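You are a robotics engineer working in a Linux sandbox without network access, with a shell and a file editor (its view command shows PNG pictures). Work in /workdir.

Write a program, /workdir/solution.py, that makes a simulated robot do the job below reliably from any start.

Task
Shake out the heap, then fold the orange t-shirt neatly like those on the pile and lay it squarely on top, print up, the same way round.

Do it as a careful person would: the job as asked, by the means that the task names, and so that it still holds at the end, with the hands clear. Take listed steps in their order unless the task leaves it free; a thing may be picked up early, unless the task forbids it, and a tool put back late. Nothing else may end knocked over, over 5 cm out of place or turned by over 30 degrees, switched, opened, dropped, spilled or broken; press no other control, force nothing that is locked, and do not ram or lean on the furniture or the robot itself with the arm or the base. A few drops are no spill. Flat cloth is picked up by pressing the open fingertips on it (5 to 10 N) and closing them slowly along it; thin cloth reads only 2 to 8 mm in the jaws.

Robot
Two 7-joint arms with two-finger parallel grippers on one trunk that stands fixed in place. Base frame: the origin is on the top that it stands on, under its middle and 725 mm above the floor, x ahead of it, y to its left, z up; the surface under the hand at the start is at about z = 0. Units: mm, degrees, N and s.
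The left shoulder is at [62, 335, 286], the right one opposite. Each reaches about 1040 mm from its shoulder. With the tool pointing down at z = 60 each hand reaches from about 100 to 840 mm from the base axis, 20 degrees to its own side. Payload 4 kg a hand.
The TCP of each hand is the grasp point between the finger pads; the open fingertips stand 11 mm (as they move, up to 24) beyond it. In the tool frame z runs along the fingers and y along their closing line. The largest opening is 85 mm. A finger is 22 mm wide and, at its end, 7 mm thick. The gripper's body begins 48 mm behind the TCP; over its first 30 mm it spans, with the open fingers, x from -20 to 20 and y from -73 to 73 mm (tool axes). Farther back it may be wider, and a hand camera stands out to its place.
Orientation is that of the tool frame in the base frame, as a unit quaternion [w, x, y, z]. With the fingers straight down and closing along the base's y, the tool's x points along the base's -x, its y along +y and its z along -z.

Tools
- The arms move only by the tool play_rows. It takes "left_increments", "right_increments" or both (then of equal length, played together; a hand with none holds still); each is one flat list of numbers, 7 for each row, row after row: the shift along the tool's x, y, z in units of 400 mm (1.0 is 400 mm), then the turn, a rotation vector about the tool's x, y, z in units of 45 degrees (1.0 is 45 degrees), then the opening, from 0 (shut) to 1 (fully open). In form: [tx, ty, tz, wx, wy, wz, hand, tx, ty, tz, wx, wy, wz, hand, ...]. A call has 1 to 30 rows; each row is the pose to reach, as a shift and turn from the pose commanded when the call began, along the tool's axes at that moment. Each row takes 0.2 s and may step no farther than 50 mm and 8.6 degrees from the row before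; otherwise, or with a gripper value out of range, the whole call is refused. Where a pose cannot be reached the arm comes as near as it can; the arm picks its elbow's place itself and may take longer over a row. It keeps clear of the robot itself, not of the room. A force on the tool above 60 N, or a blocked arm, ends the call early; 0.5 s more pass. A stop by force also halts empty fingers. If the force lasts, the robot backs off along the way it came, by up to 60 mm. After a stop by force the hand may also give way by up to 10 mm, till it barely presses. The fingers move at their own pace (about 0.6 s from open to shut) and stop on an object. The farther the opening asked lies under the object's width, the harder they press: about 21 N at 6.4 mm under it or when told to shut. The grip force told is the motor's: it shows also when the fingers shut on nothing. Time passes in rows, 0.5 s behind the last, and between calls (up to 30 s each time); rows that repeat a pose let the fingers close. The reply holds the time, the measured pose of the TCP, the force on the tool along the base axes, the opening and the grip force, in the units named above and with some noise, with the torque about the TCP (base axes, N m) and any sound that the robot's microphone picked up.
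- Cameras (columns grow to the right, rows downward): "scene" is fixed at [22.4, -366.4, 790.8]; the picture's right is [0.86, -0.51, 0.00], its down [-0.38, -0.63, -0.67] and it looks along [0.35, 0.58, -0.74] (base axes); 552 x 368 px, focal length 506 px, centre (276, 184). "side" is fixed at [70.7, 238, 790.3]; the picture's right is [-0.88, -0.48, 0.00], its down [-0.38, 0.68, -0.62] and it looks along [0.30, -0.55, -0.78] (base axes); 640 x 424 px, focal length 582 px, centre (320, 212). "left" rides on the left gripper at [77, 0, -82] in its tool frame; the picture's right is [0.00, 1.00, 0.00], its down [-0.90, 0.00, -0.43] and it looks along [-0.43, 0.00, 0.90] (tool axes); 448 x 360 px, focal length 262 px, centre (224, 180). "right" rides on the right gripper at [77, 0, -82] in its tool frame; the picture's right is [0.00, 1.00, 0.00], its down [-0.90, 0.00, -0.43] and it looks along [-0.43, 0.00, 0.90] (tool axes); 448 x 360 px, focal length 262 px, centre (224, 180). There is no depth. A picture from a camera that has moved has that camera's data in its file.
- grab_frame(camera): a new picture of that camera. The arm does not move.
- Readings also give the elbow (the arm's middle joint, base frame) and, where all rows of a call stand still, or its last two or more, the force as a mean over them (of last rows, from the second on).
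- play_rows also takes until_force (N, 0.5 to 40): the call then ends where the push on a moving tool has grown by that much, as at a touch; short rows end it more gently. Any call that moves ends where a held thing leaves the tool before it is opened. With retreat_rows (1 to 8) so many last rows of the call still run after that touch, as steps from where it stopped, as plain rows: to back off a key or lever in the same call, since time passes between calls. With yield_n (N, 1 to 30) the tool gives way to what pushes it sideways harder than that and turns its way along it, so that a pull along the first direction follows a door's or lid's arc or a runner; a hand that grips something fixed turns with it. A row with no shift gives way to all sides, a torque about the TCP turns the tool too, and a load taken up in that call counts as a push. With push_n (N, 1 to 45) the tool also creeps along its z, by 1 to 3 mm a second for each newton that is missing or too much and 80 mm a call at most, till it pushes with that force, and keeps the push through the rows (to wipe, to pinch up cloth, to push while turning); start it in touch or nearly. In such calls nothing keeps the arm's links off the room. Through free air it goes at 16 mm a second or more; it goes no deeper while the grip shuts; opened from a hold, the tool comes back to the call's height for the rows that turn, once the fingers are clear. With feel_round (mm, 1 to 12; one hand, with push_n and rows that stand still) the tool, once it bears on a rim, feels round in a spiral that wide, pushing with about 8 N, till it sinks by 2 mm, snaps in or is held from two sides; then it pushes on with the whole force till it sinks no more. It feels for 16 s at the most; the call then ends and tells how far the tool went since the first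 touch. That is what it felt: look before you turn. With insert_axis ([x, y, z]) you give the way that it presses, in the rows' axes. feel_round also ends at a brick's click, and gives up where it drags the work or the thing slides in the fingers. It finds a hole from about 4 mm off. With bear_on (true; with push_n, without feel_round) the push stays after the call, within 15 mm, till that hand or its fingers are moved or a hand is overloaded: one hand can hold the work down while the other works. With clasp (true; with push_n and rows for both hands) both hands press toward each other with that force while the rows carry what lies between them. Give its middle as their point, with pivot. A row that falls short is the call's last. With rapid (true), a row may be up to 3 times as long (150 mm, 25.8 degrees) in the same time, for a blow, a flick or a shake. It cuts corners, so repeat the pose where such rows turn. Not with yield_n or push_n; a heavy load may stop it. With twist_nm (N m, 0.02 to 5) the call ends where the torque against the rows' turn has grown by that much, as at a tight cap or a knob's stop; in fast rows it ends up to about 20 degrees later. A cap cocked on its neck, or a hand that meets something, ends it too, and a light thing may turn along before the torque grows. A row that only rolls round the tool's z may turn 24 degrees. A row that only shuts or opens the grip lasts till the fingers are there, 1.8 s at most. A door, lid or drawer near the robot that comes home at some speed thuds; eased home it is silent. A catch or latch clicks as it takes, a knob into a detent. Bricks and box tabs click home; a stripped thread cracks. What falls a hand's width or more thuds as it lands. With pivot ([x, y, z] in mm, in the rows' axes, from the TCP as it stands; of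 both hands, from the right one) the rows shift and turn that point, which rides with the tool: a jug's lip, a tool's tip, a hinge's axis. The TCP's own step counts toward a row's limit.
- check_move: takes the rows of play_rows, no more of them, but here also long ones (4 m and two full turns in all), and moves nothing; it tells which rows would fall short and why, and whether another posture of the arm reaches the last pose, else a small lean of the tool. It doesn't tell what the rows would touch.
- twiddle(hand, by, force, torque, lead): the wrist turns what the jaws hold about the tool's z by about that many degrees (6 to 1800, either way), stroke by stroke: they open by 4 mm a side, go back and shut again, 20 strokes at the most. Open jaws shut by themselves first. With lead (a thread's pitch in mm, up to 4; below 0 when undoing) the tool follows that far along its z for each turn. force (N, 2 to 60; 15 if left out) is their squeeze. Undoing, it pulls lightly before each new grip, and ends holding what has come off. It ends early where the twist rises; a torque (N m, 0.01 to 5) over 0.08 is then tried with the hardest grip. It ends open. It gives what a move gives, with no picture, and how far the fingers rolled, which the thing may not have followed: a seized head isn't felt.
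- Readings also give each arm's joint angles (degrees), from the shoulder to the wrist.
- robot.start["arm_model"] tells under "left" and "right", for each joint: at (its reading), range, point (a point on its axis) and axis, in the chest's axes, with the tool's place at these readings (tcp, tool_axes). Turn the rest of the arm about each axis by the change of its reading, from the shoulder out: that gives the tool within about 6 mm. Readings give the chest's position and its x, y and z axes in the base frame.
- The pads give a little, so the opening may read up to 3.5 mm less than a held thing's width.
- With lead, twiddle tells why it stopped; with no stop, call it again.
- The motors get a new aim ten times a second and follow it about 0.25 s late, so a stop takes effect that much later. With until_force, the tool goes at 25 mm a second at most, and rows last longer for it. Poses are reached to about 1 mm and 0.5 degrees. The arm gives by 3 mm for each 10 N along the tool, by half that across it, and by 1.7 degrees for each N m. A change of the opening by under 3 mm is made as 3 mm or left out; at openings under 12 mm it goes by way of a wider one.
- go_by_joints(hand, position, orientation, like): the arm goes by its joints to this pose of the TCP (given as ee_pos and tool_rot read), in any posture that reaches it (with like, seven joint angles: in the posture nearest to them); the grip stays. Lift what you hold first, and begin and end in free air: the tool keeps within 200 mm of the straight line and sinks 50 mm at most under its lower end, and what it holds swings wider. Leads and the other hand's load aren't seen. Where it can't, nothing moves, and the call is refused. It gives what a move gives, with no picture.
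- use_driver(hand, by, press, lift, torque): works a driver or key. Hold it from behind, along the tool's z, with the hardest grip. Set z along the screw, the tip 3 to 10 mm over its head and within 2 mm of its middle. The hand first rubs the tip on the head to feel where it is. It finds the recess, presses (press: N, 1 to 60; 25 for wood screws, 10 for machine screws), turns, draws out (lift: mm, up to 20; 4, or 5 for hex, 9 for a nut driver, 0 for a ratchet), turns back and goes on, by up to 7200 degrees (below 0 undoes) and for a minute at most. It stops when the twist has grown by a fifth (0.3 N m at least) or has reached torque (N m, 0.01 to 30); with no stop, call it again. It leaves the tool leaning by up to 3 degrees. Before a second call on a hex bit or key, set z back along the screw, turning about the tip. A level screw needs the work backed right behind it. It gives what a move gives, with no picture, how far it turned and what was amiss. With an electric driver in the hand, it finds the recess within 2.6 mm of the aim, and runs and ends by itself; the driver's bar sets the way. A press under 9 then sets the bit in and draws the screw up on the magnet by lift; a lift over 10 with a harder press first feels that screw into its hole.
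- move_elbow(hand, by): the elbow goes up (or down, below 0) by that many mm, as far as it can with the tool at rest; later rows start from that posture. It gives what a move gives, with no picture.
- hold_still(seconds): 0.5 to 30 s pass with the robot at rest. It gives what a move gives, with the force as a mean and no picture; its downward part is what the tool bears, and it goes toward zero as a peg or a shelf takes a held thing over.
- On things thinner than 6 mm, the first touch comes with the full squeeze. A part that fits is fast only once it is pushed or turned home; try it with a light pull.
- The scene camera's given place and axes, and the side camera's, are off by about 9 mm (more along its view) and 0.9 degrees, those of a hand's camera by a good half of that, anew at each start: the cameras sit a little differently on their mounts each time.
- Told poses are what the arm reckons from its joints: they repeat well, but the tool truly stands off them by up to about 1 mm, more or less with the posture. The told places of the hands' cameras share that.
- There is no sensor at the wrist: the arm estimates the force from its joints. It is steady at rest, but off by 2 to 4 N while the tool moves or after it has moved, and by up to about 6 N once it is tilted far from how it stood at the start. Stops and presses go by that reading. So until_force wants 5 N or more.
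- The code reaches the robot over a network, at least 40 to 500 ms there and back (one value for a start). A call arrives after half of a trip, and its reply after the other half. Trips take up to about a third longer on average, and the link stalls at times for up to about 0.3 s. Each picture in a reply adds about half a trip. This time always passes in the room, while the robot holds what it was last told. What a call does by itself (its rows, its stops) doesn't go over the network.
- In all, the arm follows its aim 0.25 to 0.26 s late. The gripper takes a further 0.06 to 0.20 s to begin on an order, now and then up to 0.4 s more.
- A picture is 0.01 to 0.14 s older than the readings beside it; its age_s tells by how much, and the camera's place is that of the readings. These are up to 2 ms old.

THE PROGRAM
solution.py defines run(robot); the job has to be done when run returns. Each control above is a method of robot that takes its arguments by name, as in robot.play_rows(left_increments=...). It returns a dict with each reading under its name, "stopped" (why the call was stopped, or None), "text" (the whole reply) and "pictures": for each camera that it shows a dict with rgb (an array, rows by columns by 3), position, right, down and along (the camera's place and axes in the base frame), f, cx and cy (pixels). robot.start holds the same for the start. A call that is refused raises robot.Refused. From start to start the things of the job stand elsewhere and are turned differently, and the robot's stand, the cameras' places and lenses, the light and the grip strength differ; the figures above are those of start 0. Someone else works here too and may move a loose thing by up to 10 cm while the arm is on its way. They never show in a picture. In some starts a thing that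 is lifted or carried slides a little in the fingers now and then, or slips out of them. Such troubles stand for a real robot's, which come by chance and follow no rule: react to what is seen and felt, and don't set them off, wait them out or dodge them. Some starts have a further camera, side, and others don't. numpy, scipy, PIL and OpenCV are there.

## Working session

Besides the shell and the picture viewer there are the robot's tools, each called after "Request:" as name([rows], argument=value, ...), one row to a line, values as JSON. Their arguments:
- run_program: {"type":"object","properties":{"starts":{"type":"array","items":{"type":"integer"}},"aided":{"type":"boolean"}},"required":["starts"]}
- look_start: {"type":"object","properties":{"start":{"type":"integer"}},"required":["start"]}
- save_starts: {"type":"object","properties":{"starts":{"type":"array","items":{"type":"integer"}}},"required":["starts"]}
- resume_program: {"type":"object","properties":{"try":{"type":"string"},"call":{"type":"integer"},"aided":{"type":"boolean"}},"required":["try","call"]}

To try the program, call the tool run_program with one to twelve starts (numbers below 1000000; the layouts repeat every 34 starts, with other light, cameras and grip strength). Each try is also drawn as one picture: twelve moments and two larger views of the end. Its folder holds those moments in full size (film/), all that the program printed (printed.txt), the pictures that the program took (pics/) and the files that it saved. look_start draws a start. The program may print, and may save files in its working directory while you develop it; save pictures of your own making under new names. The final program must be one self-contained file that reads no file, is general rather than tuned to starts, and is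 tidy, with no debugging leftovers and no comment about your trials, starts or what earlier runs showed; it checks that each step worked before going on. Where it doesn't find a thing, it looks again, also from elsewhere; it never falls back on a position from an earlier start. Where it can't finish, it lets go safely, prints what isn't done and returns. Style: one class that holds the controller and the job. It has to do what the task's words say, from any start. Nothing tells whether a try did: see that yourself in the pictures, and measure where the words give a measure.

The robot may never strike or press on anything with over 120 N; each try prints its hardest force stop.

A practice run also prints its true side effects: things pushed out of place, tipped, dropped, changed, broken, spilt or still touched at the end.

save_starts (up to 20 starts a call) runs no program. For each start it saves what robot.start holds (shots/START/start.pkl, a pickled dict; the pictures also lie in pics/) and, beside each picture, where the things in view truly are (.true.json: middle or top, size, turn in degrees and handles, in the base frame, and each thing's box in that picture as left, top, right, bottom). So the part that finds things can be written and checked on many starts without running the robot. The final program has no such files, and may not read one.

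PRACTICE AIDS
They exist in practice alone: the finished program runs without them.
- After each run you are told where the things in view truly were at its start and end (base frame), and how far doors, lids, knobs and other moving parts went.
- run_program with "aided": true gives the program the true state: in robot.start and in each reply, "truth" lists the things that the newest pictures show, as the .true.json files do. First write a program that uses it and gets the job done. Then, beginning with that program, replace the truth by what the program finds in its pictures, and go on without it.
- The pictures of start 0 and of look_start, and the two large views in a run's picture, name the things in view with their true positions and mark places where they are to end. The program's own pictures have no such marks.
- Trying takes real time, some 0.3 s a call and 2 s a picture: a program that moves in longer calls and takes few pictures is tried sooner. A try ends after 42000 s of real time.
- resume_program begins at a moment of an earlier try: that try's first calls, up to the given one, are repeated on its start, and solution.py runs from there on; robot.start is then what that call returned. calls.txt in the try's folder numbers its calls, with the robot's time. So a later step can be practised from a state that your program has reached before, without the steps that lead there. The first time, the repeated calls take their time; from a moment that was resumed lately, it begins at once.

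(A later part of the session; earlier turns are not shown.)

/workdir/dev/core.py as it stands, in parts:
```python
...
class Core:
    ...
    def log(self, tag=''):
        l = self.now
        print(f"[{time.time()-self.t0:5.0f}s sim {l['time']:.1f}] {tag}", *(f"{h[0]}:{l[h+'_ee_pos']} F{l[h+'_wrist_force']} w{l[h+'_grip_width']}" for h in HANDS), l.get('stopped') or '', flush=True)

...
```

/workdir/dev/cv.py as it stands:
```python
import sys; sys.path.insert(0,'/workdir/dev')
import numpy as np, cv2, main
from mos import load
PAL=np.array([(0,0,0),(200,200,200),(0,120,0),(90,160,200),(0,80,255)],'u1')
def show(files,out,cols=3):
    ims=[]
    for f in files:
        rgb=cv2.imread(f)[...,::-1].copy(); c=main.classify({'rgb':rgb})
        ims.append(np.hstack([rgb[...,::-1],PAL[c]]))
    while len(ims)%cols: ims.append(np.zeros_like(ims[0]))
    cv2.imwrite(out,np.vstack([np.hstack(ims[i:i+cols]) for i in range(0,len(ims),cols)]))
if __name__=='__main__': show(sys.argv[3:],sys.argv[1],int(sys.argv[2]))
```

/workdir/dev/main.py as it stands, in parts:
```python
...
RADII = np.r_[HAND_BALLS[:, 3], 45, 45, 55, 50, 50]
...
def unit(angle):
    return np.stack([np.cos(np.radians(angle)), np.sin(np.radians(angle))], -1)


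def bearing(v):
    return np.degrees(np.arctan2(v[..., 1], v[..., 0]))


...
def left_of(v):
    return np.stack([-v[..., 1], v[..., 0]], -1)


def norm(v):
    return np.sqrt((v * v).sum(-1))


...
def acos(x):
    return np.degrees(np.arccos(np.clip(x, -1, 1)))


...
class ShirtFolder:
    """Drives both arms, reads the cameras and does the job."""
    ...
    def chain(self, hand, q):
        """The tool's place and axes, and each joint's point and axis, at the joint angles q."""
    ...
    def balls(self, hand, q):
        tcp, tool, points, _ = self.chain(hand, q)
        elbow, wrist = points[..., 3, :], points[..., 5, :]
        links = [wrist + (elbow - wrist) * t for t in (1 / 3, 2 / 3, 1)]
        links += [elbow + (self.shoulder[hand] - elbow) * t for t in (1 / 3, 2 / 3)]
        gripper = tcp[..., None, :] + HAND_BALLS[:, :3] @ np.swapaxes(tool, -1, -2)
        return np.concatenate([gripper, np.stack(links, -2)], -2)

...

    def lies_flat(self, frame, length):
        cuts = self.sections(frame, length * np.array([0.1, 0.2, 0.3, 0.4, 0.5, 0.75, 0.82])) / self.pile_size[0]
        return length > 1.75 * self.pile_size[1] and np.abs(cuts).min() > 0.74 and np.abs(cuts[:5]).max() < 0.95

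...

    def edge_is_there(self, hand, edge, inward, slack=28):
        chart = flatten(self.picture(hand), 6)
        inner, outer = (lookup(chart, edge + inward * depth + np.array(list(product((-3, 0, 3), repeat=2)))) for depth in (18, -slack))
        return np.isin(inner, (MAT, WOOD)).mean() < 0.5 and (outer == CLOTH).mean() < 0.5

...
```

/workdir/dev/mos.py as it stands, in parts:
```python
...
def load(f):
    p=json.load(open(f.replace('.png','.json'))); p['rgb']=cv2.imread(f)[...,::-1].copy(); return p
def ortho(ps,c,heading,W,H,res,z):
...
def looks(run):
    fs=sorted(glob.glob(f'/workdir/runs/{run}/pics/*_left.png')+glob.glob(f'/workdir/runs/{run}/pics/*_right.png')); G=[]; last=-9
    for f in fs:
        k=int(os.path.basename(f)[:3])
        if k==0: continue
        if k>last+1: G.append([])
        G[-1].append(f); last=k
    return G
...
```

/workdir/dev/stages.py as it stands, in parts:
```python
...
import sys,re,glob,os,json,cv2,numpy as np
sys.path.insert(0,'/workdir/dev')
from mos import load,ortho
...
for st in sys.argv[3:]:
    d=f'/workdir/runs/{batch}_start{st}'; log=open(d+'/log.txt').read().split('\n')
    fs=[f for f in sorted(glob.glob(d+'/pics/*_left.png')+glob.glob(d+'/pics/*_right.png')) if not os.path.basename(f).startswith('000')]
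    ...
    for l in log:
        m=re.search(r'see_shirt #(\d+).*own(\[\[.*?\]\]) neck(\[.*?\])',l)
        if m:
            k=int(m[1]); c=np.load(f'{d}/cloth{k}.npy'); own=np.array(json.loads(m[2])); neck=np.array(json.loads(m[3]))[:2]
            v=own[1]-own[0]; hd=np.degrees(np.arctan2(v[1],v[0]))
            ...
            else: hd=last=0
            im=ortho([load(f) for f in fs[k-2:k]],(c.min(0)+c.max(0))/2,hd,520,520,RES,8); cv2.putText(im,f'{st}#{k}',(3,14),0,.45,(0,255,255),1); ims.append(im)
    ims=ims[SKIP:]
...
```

View /workdir/runs/009_start6/film.png

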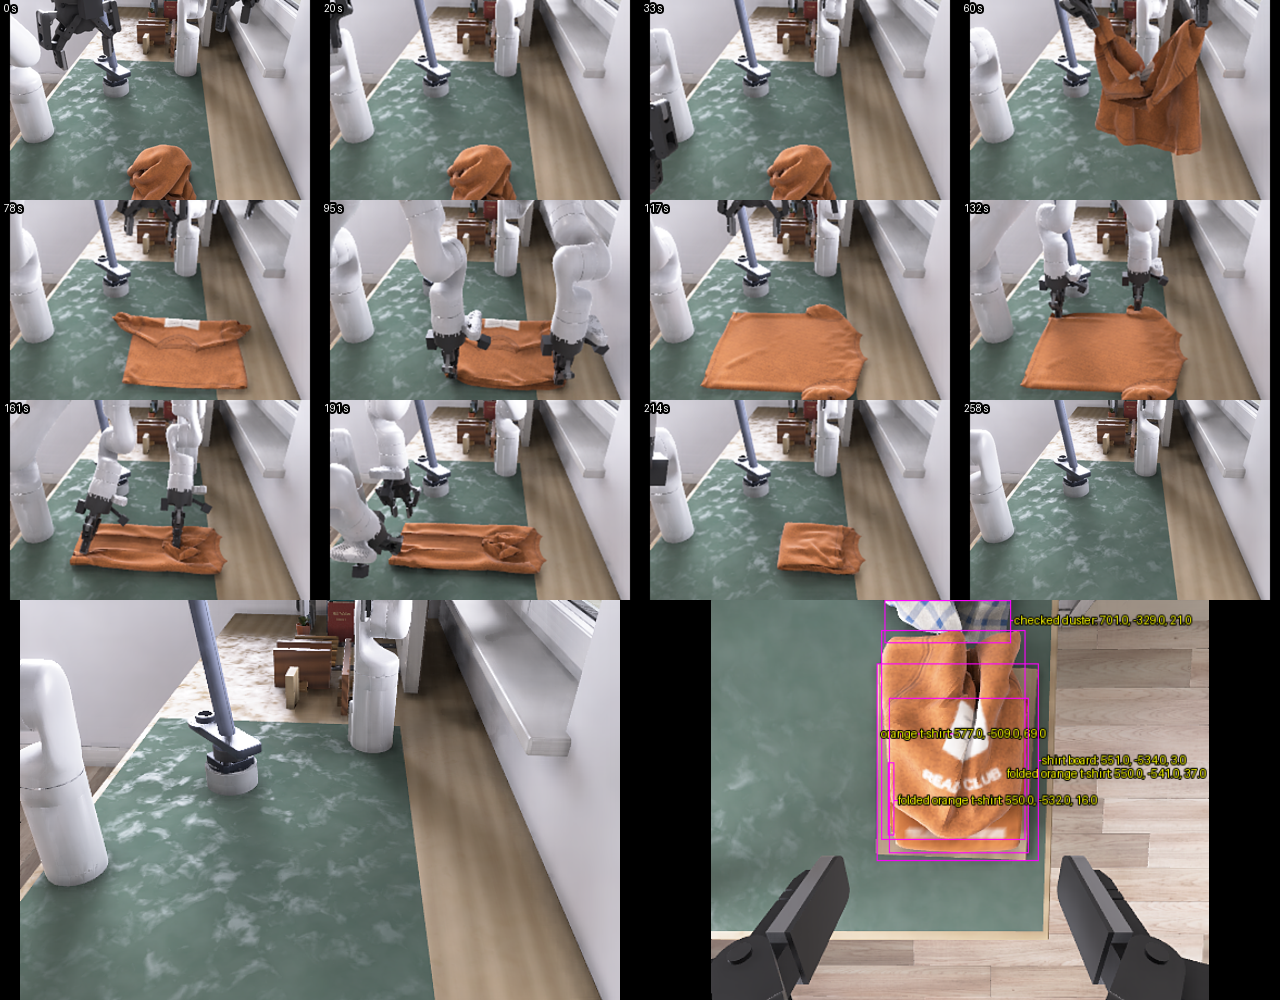

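```bash
cd /workdir; cat > dev/pick.py <<'EOF'
# pick.py out cols W H res batch st#k ... : ortho tiles of given looks, turned to the last aligned frame
import sys,re,glob,os,json,cv2,numpy as np
sys.path.insert(0,'/workdir/dev')
from mos import load,ortho
out,cols=sys.argv[1],int(sys.argv[2]); W,H,res=map(float,sys.argv[3:6]); ims=[]
for a in sys.argv[7:]:
    st,ks=a.split('#'); d=f'/workdir/runs/{sys.argv[6]}_start{st}'; log=open(d+'/log.txt').read()
    fs=[f for f in sorted(glob.glob(d+'/pics/*_left.png')+glob.glob(d+'/pics/*_right.png')) if not os.path.basename(f).startswith('000')]
    for k in map(int,ks.split(',')):
        c=np.load(f'{d}/cloth{k}.npy'); i=log.index(f'see_shirt #{k} '); j=log.find('pinch',i); hd=re.findall(r'align \[\[\[.*?\], (-?\d+)\]',log[:j if j>0 else None])
        im=ortho([load(f) for f in fs[k-2:k]],(c.min(0)+c.max(0))/2,float(hd[-1]) if hd else 0,W,H,res,12); cv2.putText(im,f'{st}#{k}',(3,14),0,.45,(0,255,255),1); ims.append(im)
while len(ims)%cols: ims.append(np.zeros_like(ims[0]))
cv2.imwrite(out,np.vstack([np.hstack(ims[i:i+cols]) for i in range(0,len(ims),cols)])[...,::-1],[cv2.IMWRITE_JPEG_QUALITY,90])
EOF
python3 dev/pick.py /tmp/a.jpg 7 280 480 1.05 009 4#37 6#26 8#26 14#26 3#26 5#38 32#34; python3 dev/pick.py /tmp/b.jpg 7 280 300 1.05 009 4#41 6#30 8#30 14#30 3#30 5#40 32#38;  python3 -c "
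import cv2,numpy as np
cv2.imwrite('/tmp/t.jpg',np.vstack([cv2.imread('/tmp/a.jpg'),cv2.imread('/tmp/b.jpg')]))"; for s in 4 8 14 3 5 32; do echo $s; grep -E "pinch|LOST|overhang" runs/009_start$s/log.txt | tail -3 | head -2 | cut -c14-200; done
```

```text
4
overhang {0: [-61, -192], 1: [62, -209]}
pinch (True, 'want', 0, [2.0, 2.3], {'l': ([168, -248], 1, 12), 'r': ([260, -331], 13, 21)})
8
overhang {0: [-62, -199], 1: [63, -206]}
pinch (True, 'want', 0, [4.6, 5.3], {'r': ([496, -47], 23, 22), 'l': ([435, 62], 3, 21)})
14
overhang {0: [-63, -195], 1: [63, -195]}
pinch (True, 'want', 0, [2.3, 1.9], {'r': ([256, -190], 3, 32), 'l': ([377, -156], 16, 9)})
3
overhang {0: [-62, -205], 1: [62, -208]}
pinch (True, 'want', 7, [1.7, 2.3], {'l': ([248, -329], 5, 15), 'r': ([367, -367], 20, 25)})
5
overhang {0: [-60, -189], 1: [63, -188]}
pinch (True, 'want', 0, [3.2, 3.2], {'l': ([197, 289], 40, 32), 'r': ([170, 169], 4, 25)})
32
overhang {0: [-62, -205], 1: [62, -205]}
pinch (True, 'want', 0, [2.5, 3.1], {'r': ([475, 128], 26, 20), 'l': ([375, 201], 1, 29)})
```

View /tmp/t.jpg

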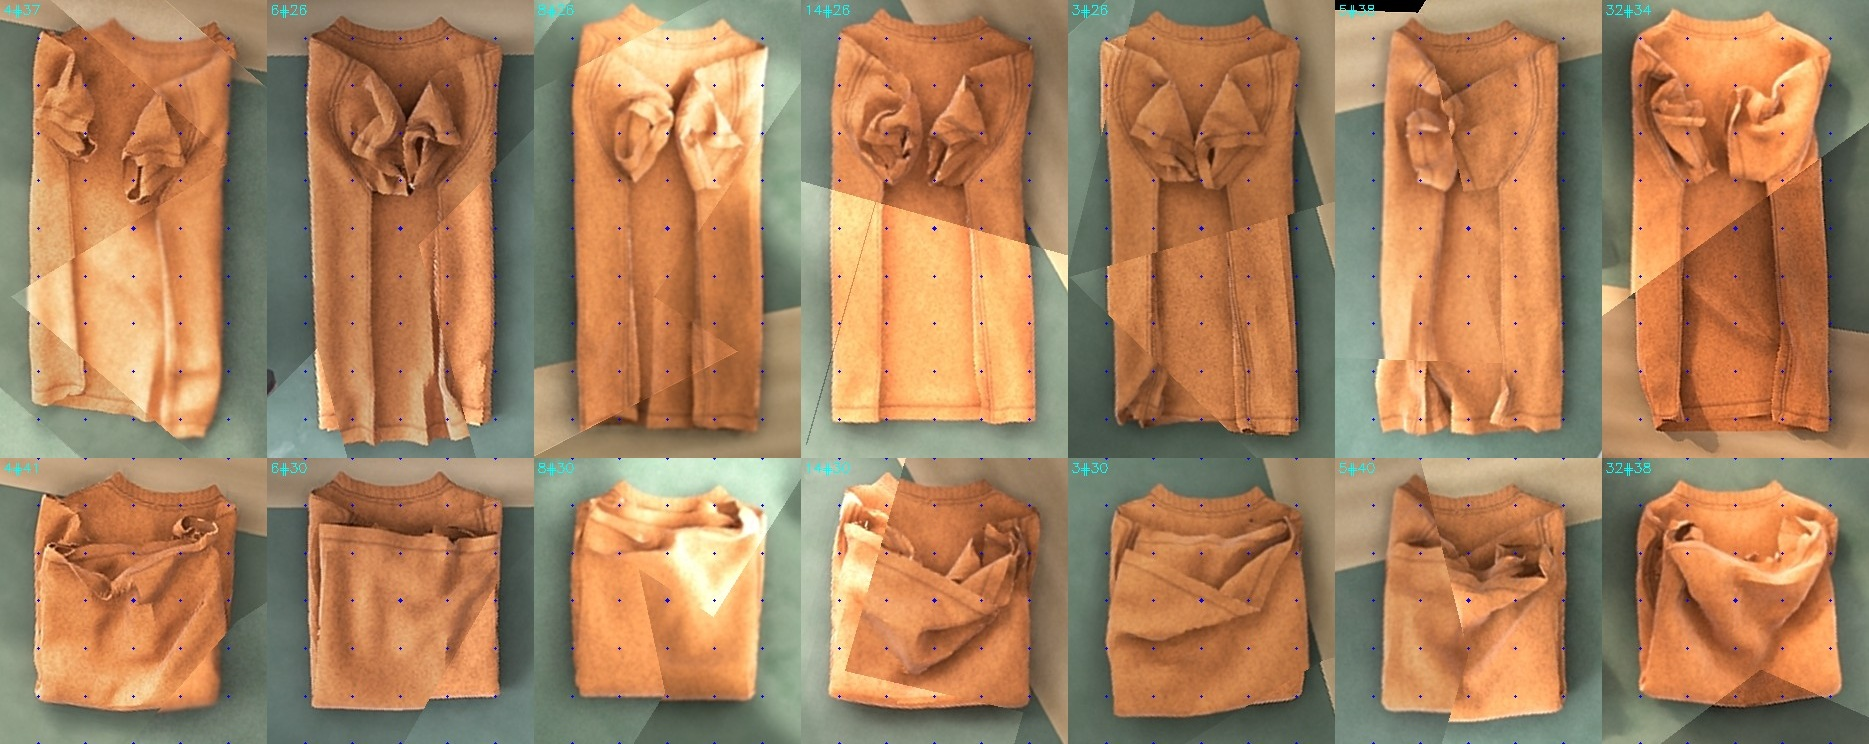

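```bash
cd /workdir; for s in 4 8 9 10 14 19 3 5 21 32; do echo "== $s"; grep -E "NO|pinch \(False|play|LOST|lies_flat|swing.*False|see_shirt" runs/009_start$s/log.txt | sed -E "s/ T own.*open/ o/; s/^\[ *[0-9]+ +([0-9]+)\.[0-9]\]/\1/; s/see_shirt //; s/ area.*top[0-9.]+//; s/pinch \(False, 'want', ([0-9]+).*/FAIL w\1/; s/edge_is_there //; s/lies_flat/flat/; s/\(the readings.*//; s/the force on the tool passed its limit//" | tr '\n' ';' | cut -c1-900; echo; done; grep -nE " (16[6-9]|17[0-2])\.[0-9] s" runs/009_start6/calls.txt; grep -nE " (19[4-7]|25[0-7])\.[0-9] s" runs/009_start0/calls.txt; grep "see_shirt #26" runs/009_start{14,3,8}/log.txt | cut -c1-60; python3 -c "
import pickle;s=pickle.load(open('shots/0/start.pkl','rb'));print(s['arm_model']['left']['range'])"
```

```text
== 4
22 #6;60 #10;72 left NO;74 FAIL w0;77 #14;111 #18;111 flat True;123 right NO;124 FAIL w0;131 #21;159 #25;188 FAIL w0;198 #29;227 #33;251 FAIL w0;256 #37;285 #41;

== 8
14 #6;54 #10;110 #14;110 flat True;125 FAIL w0;130 #18;170 #22;200 #26;230 #30;

== 9
18 #6;24 play ['stopped in row 7 (left hand):  at 71 N ;78 #10;127 #14;127 flat True;168 #18;168 flat True;184 FAIL w0;192 #22;216 #26;243 play ['left hand out of reach, approached as far as the arm can: row 6 (row 6: the arm would meet the other arm; short by 9.0 mm and 1.0 degrees)'];249 #30;289 #34;

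== 10
24 #6;64 #10;100 #14;100 flat False;129 right NO;132 FAIL w0;136 #18;136 flat False;161 right NO;163 FAIL w0;172 #22;172 flat False;192 right NO;195 FAIL w0;201 #26;201 flat False;250 #28;250 flat True;275 #32;304 play ['the left forearm leant on something, up to 26 N', 'stopped in row 4 (left hand): the arm was blocked; the commanded pose is now the measured one'];306 play ['the left forearm leant on something, up to 5 N'];314 #36;349 #40;

== 14
24 #6;63 #10;123 #14;123 flat True;131 play ['left hand out of reach, approached as far as the arm can: row 21 (row 21: the arm would meet the other arm; short by 28.0 mm and 1.0 degrees)'];131 swing ('left', False, 29);136 play ['left hand out of reach, approached as far as the arm can: row 3 (row 3: the arm would meet the other arm; short by 10.0 mm and 0.0 degrees)'];136 right NO;138 play ['left hand out of reach, approached as far as the arm can: row 4 (row 4: the arm would meet the other arm; short by 25.0 mm and 0.0 degrees)'];138 FAIL w3;155 #18;169 play ['left hand out of reach, approached as far as the arm can: row 14 (row 14: the arm would meet the other arm; short by 36.0 mm and 4.0 degrees)'];169 swing ('left', False, 12);184 play ['the left forearm leant on something, up to 55 N', 'stopped in row 12 (left hand): the arm was blocked (forearm on something outside); the command

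== 19
27 #6;81 #10;122 #14;122 flat False;170 FAIL w0;175 #18;175 flat False;228 #22;228 flat False;287 #26;287 flat False;342 #28;342 flat True;385 #30;

== 3
23 #6;71 #10;112 #14;112 flat True;145 FAIL w0;153 #18;178 #22;214 #26;251 #30;

== 5
30 #6;73 #10;106 #14;106 flat True;142 #18;165 FAIL w0;171 #22;204 #26;215 left NO;217 FAIL w0;225 #33;235 left NO;237 FAIL w0;245 #38;270 #40;

== 21
29 #8;82 #12;123 FAIL w0;125 #16;181 #20;181 flat True;191 right NO;193 FAIL w0;200 #23;210 right NO;211 FAIL w0;216 #26;231 FAIL w0;236 #28;250 FAIL w0;254 #30;

== 32
23 #6;73 #10;142 #14;142 flat True;198 #18;198 flat True;222 #22;247 play ["left hand out of reach, approached as far as the arm can: row 1 (row 1: the arm would meet the robot's body; short by 20.0 mm and 0.0 degrees)"];253 FAIL w27;259 #26;299 #30;311 play ['right hand out of reach, approached as far as the arm can: row 16 (row 16: the arm would meet the other arm; short by 11.0 mm and 1.0 degrees)'];311 play ['left hand out of reach, approached as far as the arm can: row 1 (row 1: the arm would meet the other arm; short by 29.0 mm and 7.0 degrees)'];311 swing ('left', False, 50);311 swing ('right', False, 48);313 play ['left hand out of reach, approached as far as the arm can: row 1 (row 1: the arm would meet the other arm; short by 38.0 mm and 7.0 degrees)'];314 play ['left hand out of reach, approached as far as the arm can: row 1 (row 1: the arm would meet the other arm; short by 4

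75:75 167.3 s play_rows
76:76 169.8 s play_rows
77:77 171.2 s play_rows
84:84 194.4 s play_rows
85:85 196.4 s play_rows
114:114 250.6 s play_rows
115:115 254.6 s play_rows
116:116 256.1 s play_rows
runs/009_start14/log.txt:[3192 228.8] see_shirt #26 area 88 
runs/009_start3/log.txt:[3670 214.1] see_shirt #26 area 86 p
runs/009_start8/log.txt:[3814 200.5] see_shirt #26 area 84 p
[[-175.0, 175.0], [-126.0, 126.0], [-175.0, 175.0], [2.0, 145.0], [-175.0, 175.0], [-117.0, 117.0], [-175.0, 175.0]]
```

```bash
cd /workdir; head -24 runs/009_start9/calls.txt | tr '\n' ';'; cat > solution.py <<'EOF'
import os, pickle
def run(robot):
    s = robot.start
    print(os.getcwd(), list(s.keys()), list(s.get('pictures', {})))
    print(s['text'])
EOF
```

```text
1 2.5 s go_by_joints;2 6.4 s go_by_joints;3 6.5 s grab_frame;4 6.6 s grab_frame;5 10.4 s play_rows;6 11.8 s go_by_joints;7 11.9 s grab_frame;8 13.2 s play_rows;9 13.2 s grab_frame;10 16.5 s play_rows;11 18.0 s go_by_joints;12 18.1 s grab_frame;13 18.3 s grab_frame;14 24.2 s play_rows;15 30.2 s play_rows;16 35.5 s go_by_joints;17 39.5 s play_rows;18 40.8 s go_by_joints;19 42.0 s play_rows;20 42.1 s grab_frame;21 42.2 s grab_frame;22 43.5 s play_rows;23 52.9 s play_rows;24 55.7 s play_rows;
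```

Request:
resume_program(try="009_start9", call=14, aided=true)

```text
start 9: the program ran to its end; ended at 24 s after 0 calls; force stops 1, the hardest at 71 N; side effects: none; picture: runs/010_start9/film.png
truly, at the start (base frame, mm): orange t-shirt middle [382.0, -112.0, 32.0], its own corners (two of the hem, then the upper outer ends) [[355.0, -186.0, 1.0], [376.0, -116.0, 1.0], [492.0, -105.0, 1.0], [290.0, -132.0, 1.0]], the middle of its top edge [436.0, -44.0, 5.0], 20% lying open; checked duster middle [560.0, -327.0, 21.0], its own corners [[555.0, -355.0, 1.0], [518.0, -246.0, 1.0], [550.0, -279.0, 44.0], [577.0, -465.0, 1.0]], 21% lying open; folded orange t-shirt middle [325.0, -566.0, 37.0], turned -66.0 degrees; folded orange t-shirt middle [328.0, -558.0, 16.0], turned -69.0 degrees; shirt board middle [328.0, -560.0, 3.0], turned -68.0 degrees
truly, at the end (base frame, mm): orange t-shirt middle [382.0, -112.0, 32.0], its own corners (two of the hem, then the upper outer ends) [[355.0, -186.0, 1.0], [376.0, -116.0, 1.0], [492.0, -105.0, 1.0], [290.0, -132.0, 1.0]], the middle of its top edge [436.0, -44.0, 5.0], 20% lying open; checked duster middle [560.0, -327.0, 21.0], its own corners [[555.0, -355.0, 1.0], [518.0, -246.0, 1.0], [550.0, -279.0, 44.0], [577.0, -465.0, 1.0]], 21% lying open
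/workdir/runs/010_start9 ['stopped', 'text', 'time', 'left_ee_pos', 'left_tool_rot', 'left_wrist_force', 'left_torque', 'left_grip_width', 'left_finger_force', 'left_joint angles', 'left_elbow', 'right_ee_pos', 'right_tool_rot', 'right_wrist_force', 'right_torque', 'right_grip_width', 'right_finger_force', 'right_joint angles', 'right_elbow', "left joints allow a turn about the tool's z of", 'chest position', 'chest axes', 'stops so far', 'stopped in row 7 (left hand)', 'truth', 'pictures', 'arm_model'] []
time: 24.2
left_ee_pos: [436.1, 114.9, 362.4]
left_tool_rot: [-0.017, 0.9, -0.417, 0.124]
left_wrist_force: [0.0, 1.7, 4.4]
left_torque: [-0.08, 0.11, -0.19]
left_grip_width: 43.9
left_finger_force: 0.2
left_joint angles: [43.3, 6.2, 12.6, 91.6, 2.3, 68.4, 18.2]
left_elbow: [98.0, 302.0, 704.1]
right_ee_pos: [398.1, -193.0, 366.7]
right_tool_rot: [-0.138, -0.598, 0.782, -0.106]
right_wrist_force: [0.4, -1.0, 0.2]
right_torque: [0.04, 0.11, 0.05]
right_grip_width: 85.2
right_finger_force: 0.0
right_joint angles: [32.1, 17.2, -1.3, 78.3, 13.7, 99.5, -138.1]
right_elbow: [168.2, -268.1, 688.2]
left joints allow a turn about the tool's z of: [150.0, -200.0]
chest position: [0.4, 0.1, 285.8]
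chest axes: [[1.0, 0.0, 0.0001], [0.0, 1.0, 0.0], [-0.0001, 0.0, 1.0]]
stops so far: 1, the hardest at 71 N
stopped in row 7 (left hand): the force on the tool passed its limit at 71 N (the readings are from after the stop); the commanded pose is now the measured one
```

Request:
resume_program(try="009_start9", call=13, aided=true)

```text
start 9: the program ran to its end; ended at 18 s after 0 calls; force stops 0; side effects: none; picture: runs/011_start9/film.png
truly, at the start (base frame, mm): orange t-shirt middle [382.0, -112.0, 32.0], its own corners (two of the hem, then the upper outer ends) [[355.0, -186.0, 1.0], [376.0, -116.0, 1.0], [492.0, -105.0, 1.0], [290.0, -132.0, 1.0]], the middle of its top edge [436.0, -44.0, 5.0], 20% lying open; checked duster middle [560.0, -327.0, 21.0], its own corners [[555.0, -355.0, 1.0], [518.0, -246.0, 1.0], [550.0, -279.0, 44.0], [577.0, -465.0, 1.0]], 21% lying open; folded orange t-shirt middle [325.0, -566.0, 37.0], turned -66.0 degrees; folded orange t-shirt middle [328.0, -558.0, 16.0], turned -69.0 degrees; shirt board middle [328.0, -560.0, 3.0], turned -68.0 degrees
truly, at the end (base frame, mm): orange t-shirt middle [382.0, -112.0, 32.0], its own corners (two of the hem, then the upper outer ends) [[355.0, -186.0, 1.0], [376.0, -116.0, 1.0], [492.0, -105.0, 1.0], [290.0, -132.0, 1.0]], the middle of its top edge [436.0, -44.0, 5.0], 20% lying open; checked duster middle [560.0, -327.0, 21.0], its own corners [[555.0, -355.0, 1.0], [518.0, -246.0, 1.0], [550.0, -279.0, 44.0], [577.0, -465.0, 1.0]], 21% lying open
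/workdir/runs/011_start9 ['stopped', 'text', 'time', 'left_ee_pos', 'left_tool_rot', 'left_wrist_force', 'left_torque', 'left_grip_width', 'left_finger_force', 'left_joint angles', 'left_elbow', 'right_ee_pos', 'right_tool_rot', 'right_wrist_force', 'right_torque', 'right_grip_width', 'right_finger_force', 'right_joint angles', 'right_elbow', 'chest position', 'chest axes', 'taken', 'truth', 'pictures', 'arm_model'] ['right']
taken
```

```bash
cd /workdir; ls -d --full-time -l runs/01*; for d in runs/01*; do stat -c '%w %y %n' $d/*.txt; done; grep -v swing runs/009_start9/log.txt | head -8 | cut -c1-200
```

```text
drwxr-xr-x 3 agent agent 4096 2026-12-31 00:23:21.743899422 +0000 runs/010_start9
drwxr-xr-x 4 agent agent 4096 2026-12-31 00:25:20.519903763 +0000 runs/011_start9
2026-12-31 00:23:21.727899421 +0000 1970-01-01 00:00:00.000000000 +0000 runs/010_start9/calls.txt
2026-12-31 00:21:46.688900936 +0000 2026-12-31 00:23:04.196586316 +0000 runs/010_start9/printed.txt
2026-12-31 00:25:20.511903763 +0000 1970-01-01 00:00:00.000000000 +0000 runs/011_start9/calls.txt
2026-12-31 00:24:09.029058912 +0000 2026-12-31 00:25:05.271903206 +0000 runs/011_start9/printed.txt
[   0   0.0] 9 {'HEM_DRAG': 70, 'HEM_SHAKE': True, 'SLEEVE_INSET': 14}
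[  55  13.2] study_pile ([[327, -572], 25], [188, 232], 55, 'T', ([325.0, -566.0, 37.0], 24.0))
[  55  13.2] survey ('wall', 444, 45)
[  73  18.0] see_shirt #6 area 32 print False T own[[355, -186], [376, -116], [492, -105], [290, -132]] neck[436, -44, 5] open0.2 top111.0
[  75  18.0] choose_place ([340, -90], 135, 'room', 55, [0, 0], 'n', 0)
[  77  18.0] route (['l', 'r', 'l'], 17)
[  95  24.2] play ['stopped in row 7 (left hand): the force on the tool passed its limit at 71 N (the readings are from after the stop); the commanded pose is now the mea']
[  95  24.2] route (['r', 'r', 'l'], 22)
```

```bash
cd /workdir; cat > /tmp/a.py <<'EOF'
import sys; sys.path.insert(0,'/workdir/dev')
import numpy as np, pickle, main
from main import *
class R: start=pickle.load(open('/workdir/shots/9/start.pkl','rb'))
J=ShirtFolder(R); J.wall=(444*unit(45),45.)
q=np.array([43.3, 6.2, 12.6, 91.6, 2.3, 68.4, 18.2]); b=J.balls('left',q)
print(J.chain('left',q)[0], J.chain('left',q)[1].round(2))
print(np.c_[b,450-b[:,:2]@unit(45),RADII].round())
EOF
python3 /tmp/a.py; grep -A12 "def table" dev/lib2.py
```

```text
[436.34146343 115.38302475 362.14033535] [[ 0.62 -0.75  0.24]
 [-0.76 -0.65 -0.07]
 [ 0.21 -0.14 -0.97]]
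[[433. 116. 374.  61.  14.]
 [391.  92. 415. 108.  22.]
 [453. 147. 426.  25.  22.]
 [413. 123. 459.  72.  42.]
 [466.  61. 461.  77.  28.]
 [379. 158. 474.  70.  24.]
 [407.  76. 538. 109.  30.]
 [442. 107. 545.  61.  30.]
 [396. 128. 527.  80.  46.]
 [379. 133. 595.  88.  46.]
 [363. 138. 662.  96.  52.]
 [274. 192. 676. 120.  45.]
 [186. 247. 690. 144.  45.]
 [ 98. 302. 704. 167.  55.]
 [ 85. 311. 565. 170.  50.]
 [ 73. 321. 425. 172.  50.]]
def table(st):
    st%=34; a=0 if st in (1,3,5,7,13,15,21,22,23) else 45
    n=unit(a); t=unit(a+90); d=np.array(DUST[st])
    return a,n,t,d@n+285,d@t-188
def startno(robot):
    return robot.mock if hasattr(type(robot),'mock') else int(os.getcwd().split('start')[1].split('_')[0])
```

View /workdir/runs/010_start9/film.png

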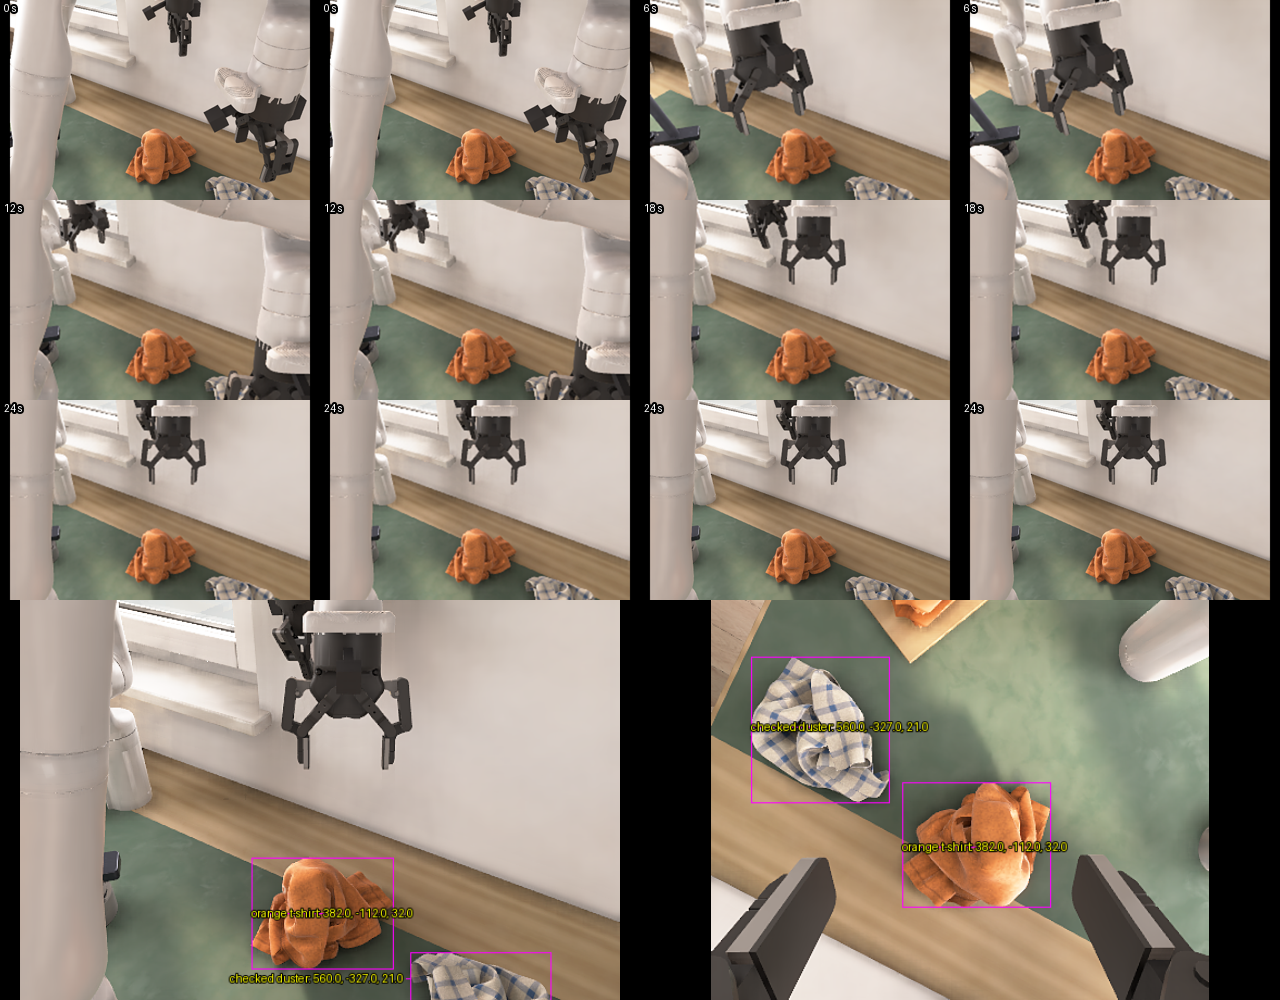

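```bash
cd /workdir; cat > /tmp/a.py <<'EOF'
import sys,re,glob,os,json,ast; sys.path.insert(0,'/workdir/dev')
import numpy as np
from main import *
for st in (0,4,6,8,9,10,14,19,3,5,21,32):
    d=f'/workdir/runs/009_start{st}'; fs=[f for f in sorted(glob.glob(d+'/pics/*_left.json')+glob.glob(d+'/pics/*_right.json')) if not os.path.basename(f).startswith('000')]
    k=0; no=False; out=[]
    for l in open(d+'/log.txt'):
        m=re.search(r'see_shirt #(\d+)',l)
        if m: k=int(m[1]); c=np.load(f'{d}/cloth{k}.npy'); no=False
        if 'NO' in l: no=True
        if ' pinch (' in l and not no:
            r=ast.literal_eval(l[l.index('pinch')+6:])
            if len(r[4])<2: continue
            s=''
            for f in fs[k:k+2]:
                p=json.load(open(f)); h='l' if 'left' in f else 'r'; al,dn,y=(np.array(p[a]) for a in('along','down','right'))
                z=.903*al-.43*dn; x=np.cross(y,z); tip=np.array(p['position'])-77*x+82*z+69*z
                if tip[2]>40: s+=' ?'; continue
                near=c[norm(c-tip[:2])<45]; yy=y[:2]/norm(y[:2]); yy*=np.sign((near.mean(0)-tip[:2])@yy)
                lean=unit(bearing(-z))*acos(-z[2]); nrm=unit(bearing(near.mean(0)-tip[:2]))
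                edge=((c-tip[:2])@yy)[np.abs((c-tip[:2])@left_of(yy))<11].min()
                s+=f" l{lean@yy:.0f},p{abs(lean@left_of(yy)):.0f},e{edge:.0f}"+(f"={r[3][h=='r']}" if r[0] else '')
            out.append(('' if r[0] else 'FAIL')+s)
    print(st,'|'.join(out))
EOF
python3 /tmp/a.py
```

```text
0  l1,p2,e-39=7.6 l0,p0,e-30=8.0| l0,p1,e-7=2.9 l2,p12,e-6=2.9| l0,p6,e-3=2.5 l0,p0,e-4=2.9| l2,p8,e-5=2.9 l2,p21,e-2=2.1| l5,p6,e-6=5.1 l0,p7,e-7=3.2
4  l-0,p10,e-61=3.2 l-0,p4,e-31=4.9| l-1,p1,e-9=2.9 l0,p0,e-10=3.6| l-0,p21,e-5=3.2 l0,p0,e-4=1.3|FAIL l2,p13,e-3 l0,p3,e-3| l-0,p3,e-5=2.0 l2,p3,e-6=2.0|FAIL l2,p1,e-5 l-1,p19,e-5| l1,p0,e-7=2.0 l-0,p13,e-8=2.3
6  l0,p0,e-40=4.7 l-0,p3,e-32=6.2| l0,p0,e-6=2.3 l0,p2,e-7=2.3| l-2,p3,e-3=2.3 l2,p0,e-5=3.1| l-0,p8,e-2=1.6 l0,p4,e-2=2.3| l0,p2,e-4=5.1 l-0,p29,e-5=3.9
8  l-0,p0,e-41=4.6 l0,p1,e-29=4.9| l0,p0,e-6=1.9 l-1,p5,e-8=3.0|FAIL l0,p0,e-3 l0,p4,e-2| l0,p0,e-5=1.9 l-0,p8,e-5=2.3| l5,p5,e-3=1.9 l-0,p21,e-3=2.7| l-0,p24,e-5=5.3 l3,p1,e-6=4.6
9  l-1,p6,e-23=6.8 l-1,p8,e-48=7.5| l0,p0,e-6=1.6 l0,p0,e-7=2.3| l0,p0,e-8=2.3 l6,p20,e-10=2.9|FAIL l0,p9,e-3 l-0,p0,e-0| l-1,p1,e-5=2.3 l0,p0,e-2=1.6| l-1,p8,e-3=2.0 l0,p0,e2=1.6| l-1,p15,e-4=1.6 l0,p40,e-5=2.9
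10  l0,p0,e-42=3.0 l-0,p1,e-30=5.3| l-0,p3,e-7=2.3 l-1,p4,e-8=2.7| ? ?| l0,p0,e-4=1.5 l-0,p1,e-9=2.7| l10,p15,e-2=1.5 l-0,p23,e-8=2.7| l-0,p26,e-5=1.1 l9,p5,e-5=1.9
14  l0,p0,e-38=6.8 l0,p0,e-28=6.5| l1,p14,e-7=2.7 l3,p2,e-8=2.3| l2,p1,e-5=1.9 l-6,p21,e-7=2.3| l0,p0,e-2=1.9 l-0,p15,e-3=2.3| l0,p3,e-5=1.9 l0,p17,e-5=2.3
19  l0,p1,e-41=5.9 l-2,p17,e-42=3.3| l-0,p2,e-8=1.9 l0,p0,e-8=1.9|FAIL l9,p14,e-7 l0,p0,e-10| l9,p15,e-4=2.2 l0,p2,e-5=2.2| l9,p18,e-6=1.9 l0,p2,e-8=2.2| ? ?| ? ?
3  l-0,p6,e-40=6.4 l-0,p4,e-26=7.5| l0,p0,e-7=2.3 l-0,p21,e-8=2.9|FAIL l2,p28,e-2 l-0,p3,e2| l-0,p29,e-5=2.0 l-0,p9,e0=1.7| l0,p0,e-3=2.3 l3,p5,e1=2.3| l1,p5,e-7=1.7 l-0,p20,e-4=2.3
5  l0,p0,e-40=7.2 l-0,p0,e-29=7.2| l-0,p11,e-6=3.6 l-0,p1,e-7=2.8| l5,p10,e-4=2.0 l0,p0,e-1=4.0|FAIL l-0,p1,e-3 l0,p1,e-4| l0,p0,e-5=3.2 l0,p2,e-5=4.0| ? ?
21  l-1,p7,e-42=7.0 l0,p8,e-27=5.9|FAIL l0,p1,e-7 l0,p0,e-7| l-1,p0,e-10=1.5 l0,p0,e-9=4.1|FAIL ? ?|FAIL ? ?
32  l0,p0,e-34=4.7 l0,p0,e-49=7.8| l0,p3,e-6=2.5 l1,p7,e-8=1.9| l0,p0,e-9=2.5 l-0,p12,e-10=2.8| l0,p3,e-3=1.9 l0,p2,e-2=3.1|FAIL l8,p5,e-3 l2,p19,e-3| l10,p6,e-5=2.5 l-2,p40,e-5=3.1|FAIL ? ?| l9,p24,e-6=3.1 l0,p0,e-8=2.5
```

```bash
cd /workdir; cat > /tmp/a.py <<'EOF'
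import sys,re,glob,os,json,ast; sys.path.insert(0,'/workdir/dev')
import numpy as np
from cv import show
F=[]
for st in (0,4,10,14,5,21):
    d=f'/workdir/runs/009_start{st}'; fs=[f for f in sorted(glob.glob(d+'/pics/*_left.png')+glob.glob(d+'/pics/*_right.png')) if not os.path.basename(f).startswith('000')]
    n=0
    for l in open(d+'/log.txt'):
        m=re.search(r'see_shirt #(\d+)',l)
        if m: k=int(m[1])
        m=re.search(r'edge_is_there (\w+) NO',l)
        if m and n<(2 if st in(4,5) else 1): F.append([f for f in fs[k:k+2] if m[1] in f][0]); n+=1
print([f[14:] for f in F]); show(F,'/tmp/t.jpg',2)
import cv2; im=cv2.imread('/tmp/t.jpg'); cv2.imwrite('/tmp/t.jpg',cv2.resize(im,None,fx=.75,fy=.75,interpolation=cv2.INTER_AREA))
EOF
python3 /tmp/a.py
```

```text
['009_start0/pics/104_left.png', '009_start4/pics/042_left.png', '009_start4/pics/072_right.png', '009_start10/pics/069_right.png', '009_start14/pics/064_right.png', '009_start5/pics/119_left.png', '009_start5/pics/135_left.png', '009_start21/pics/080_right.png']
```

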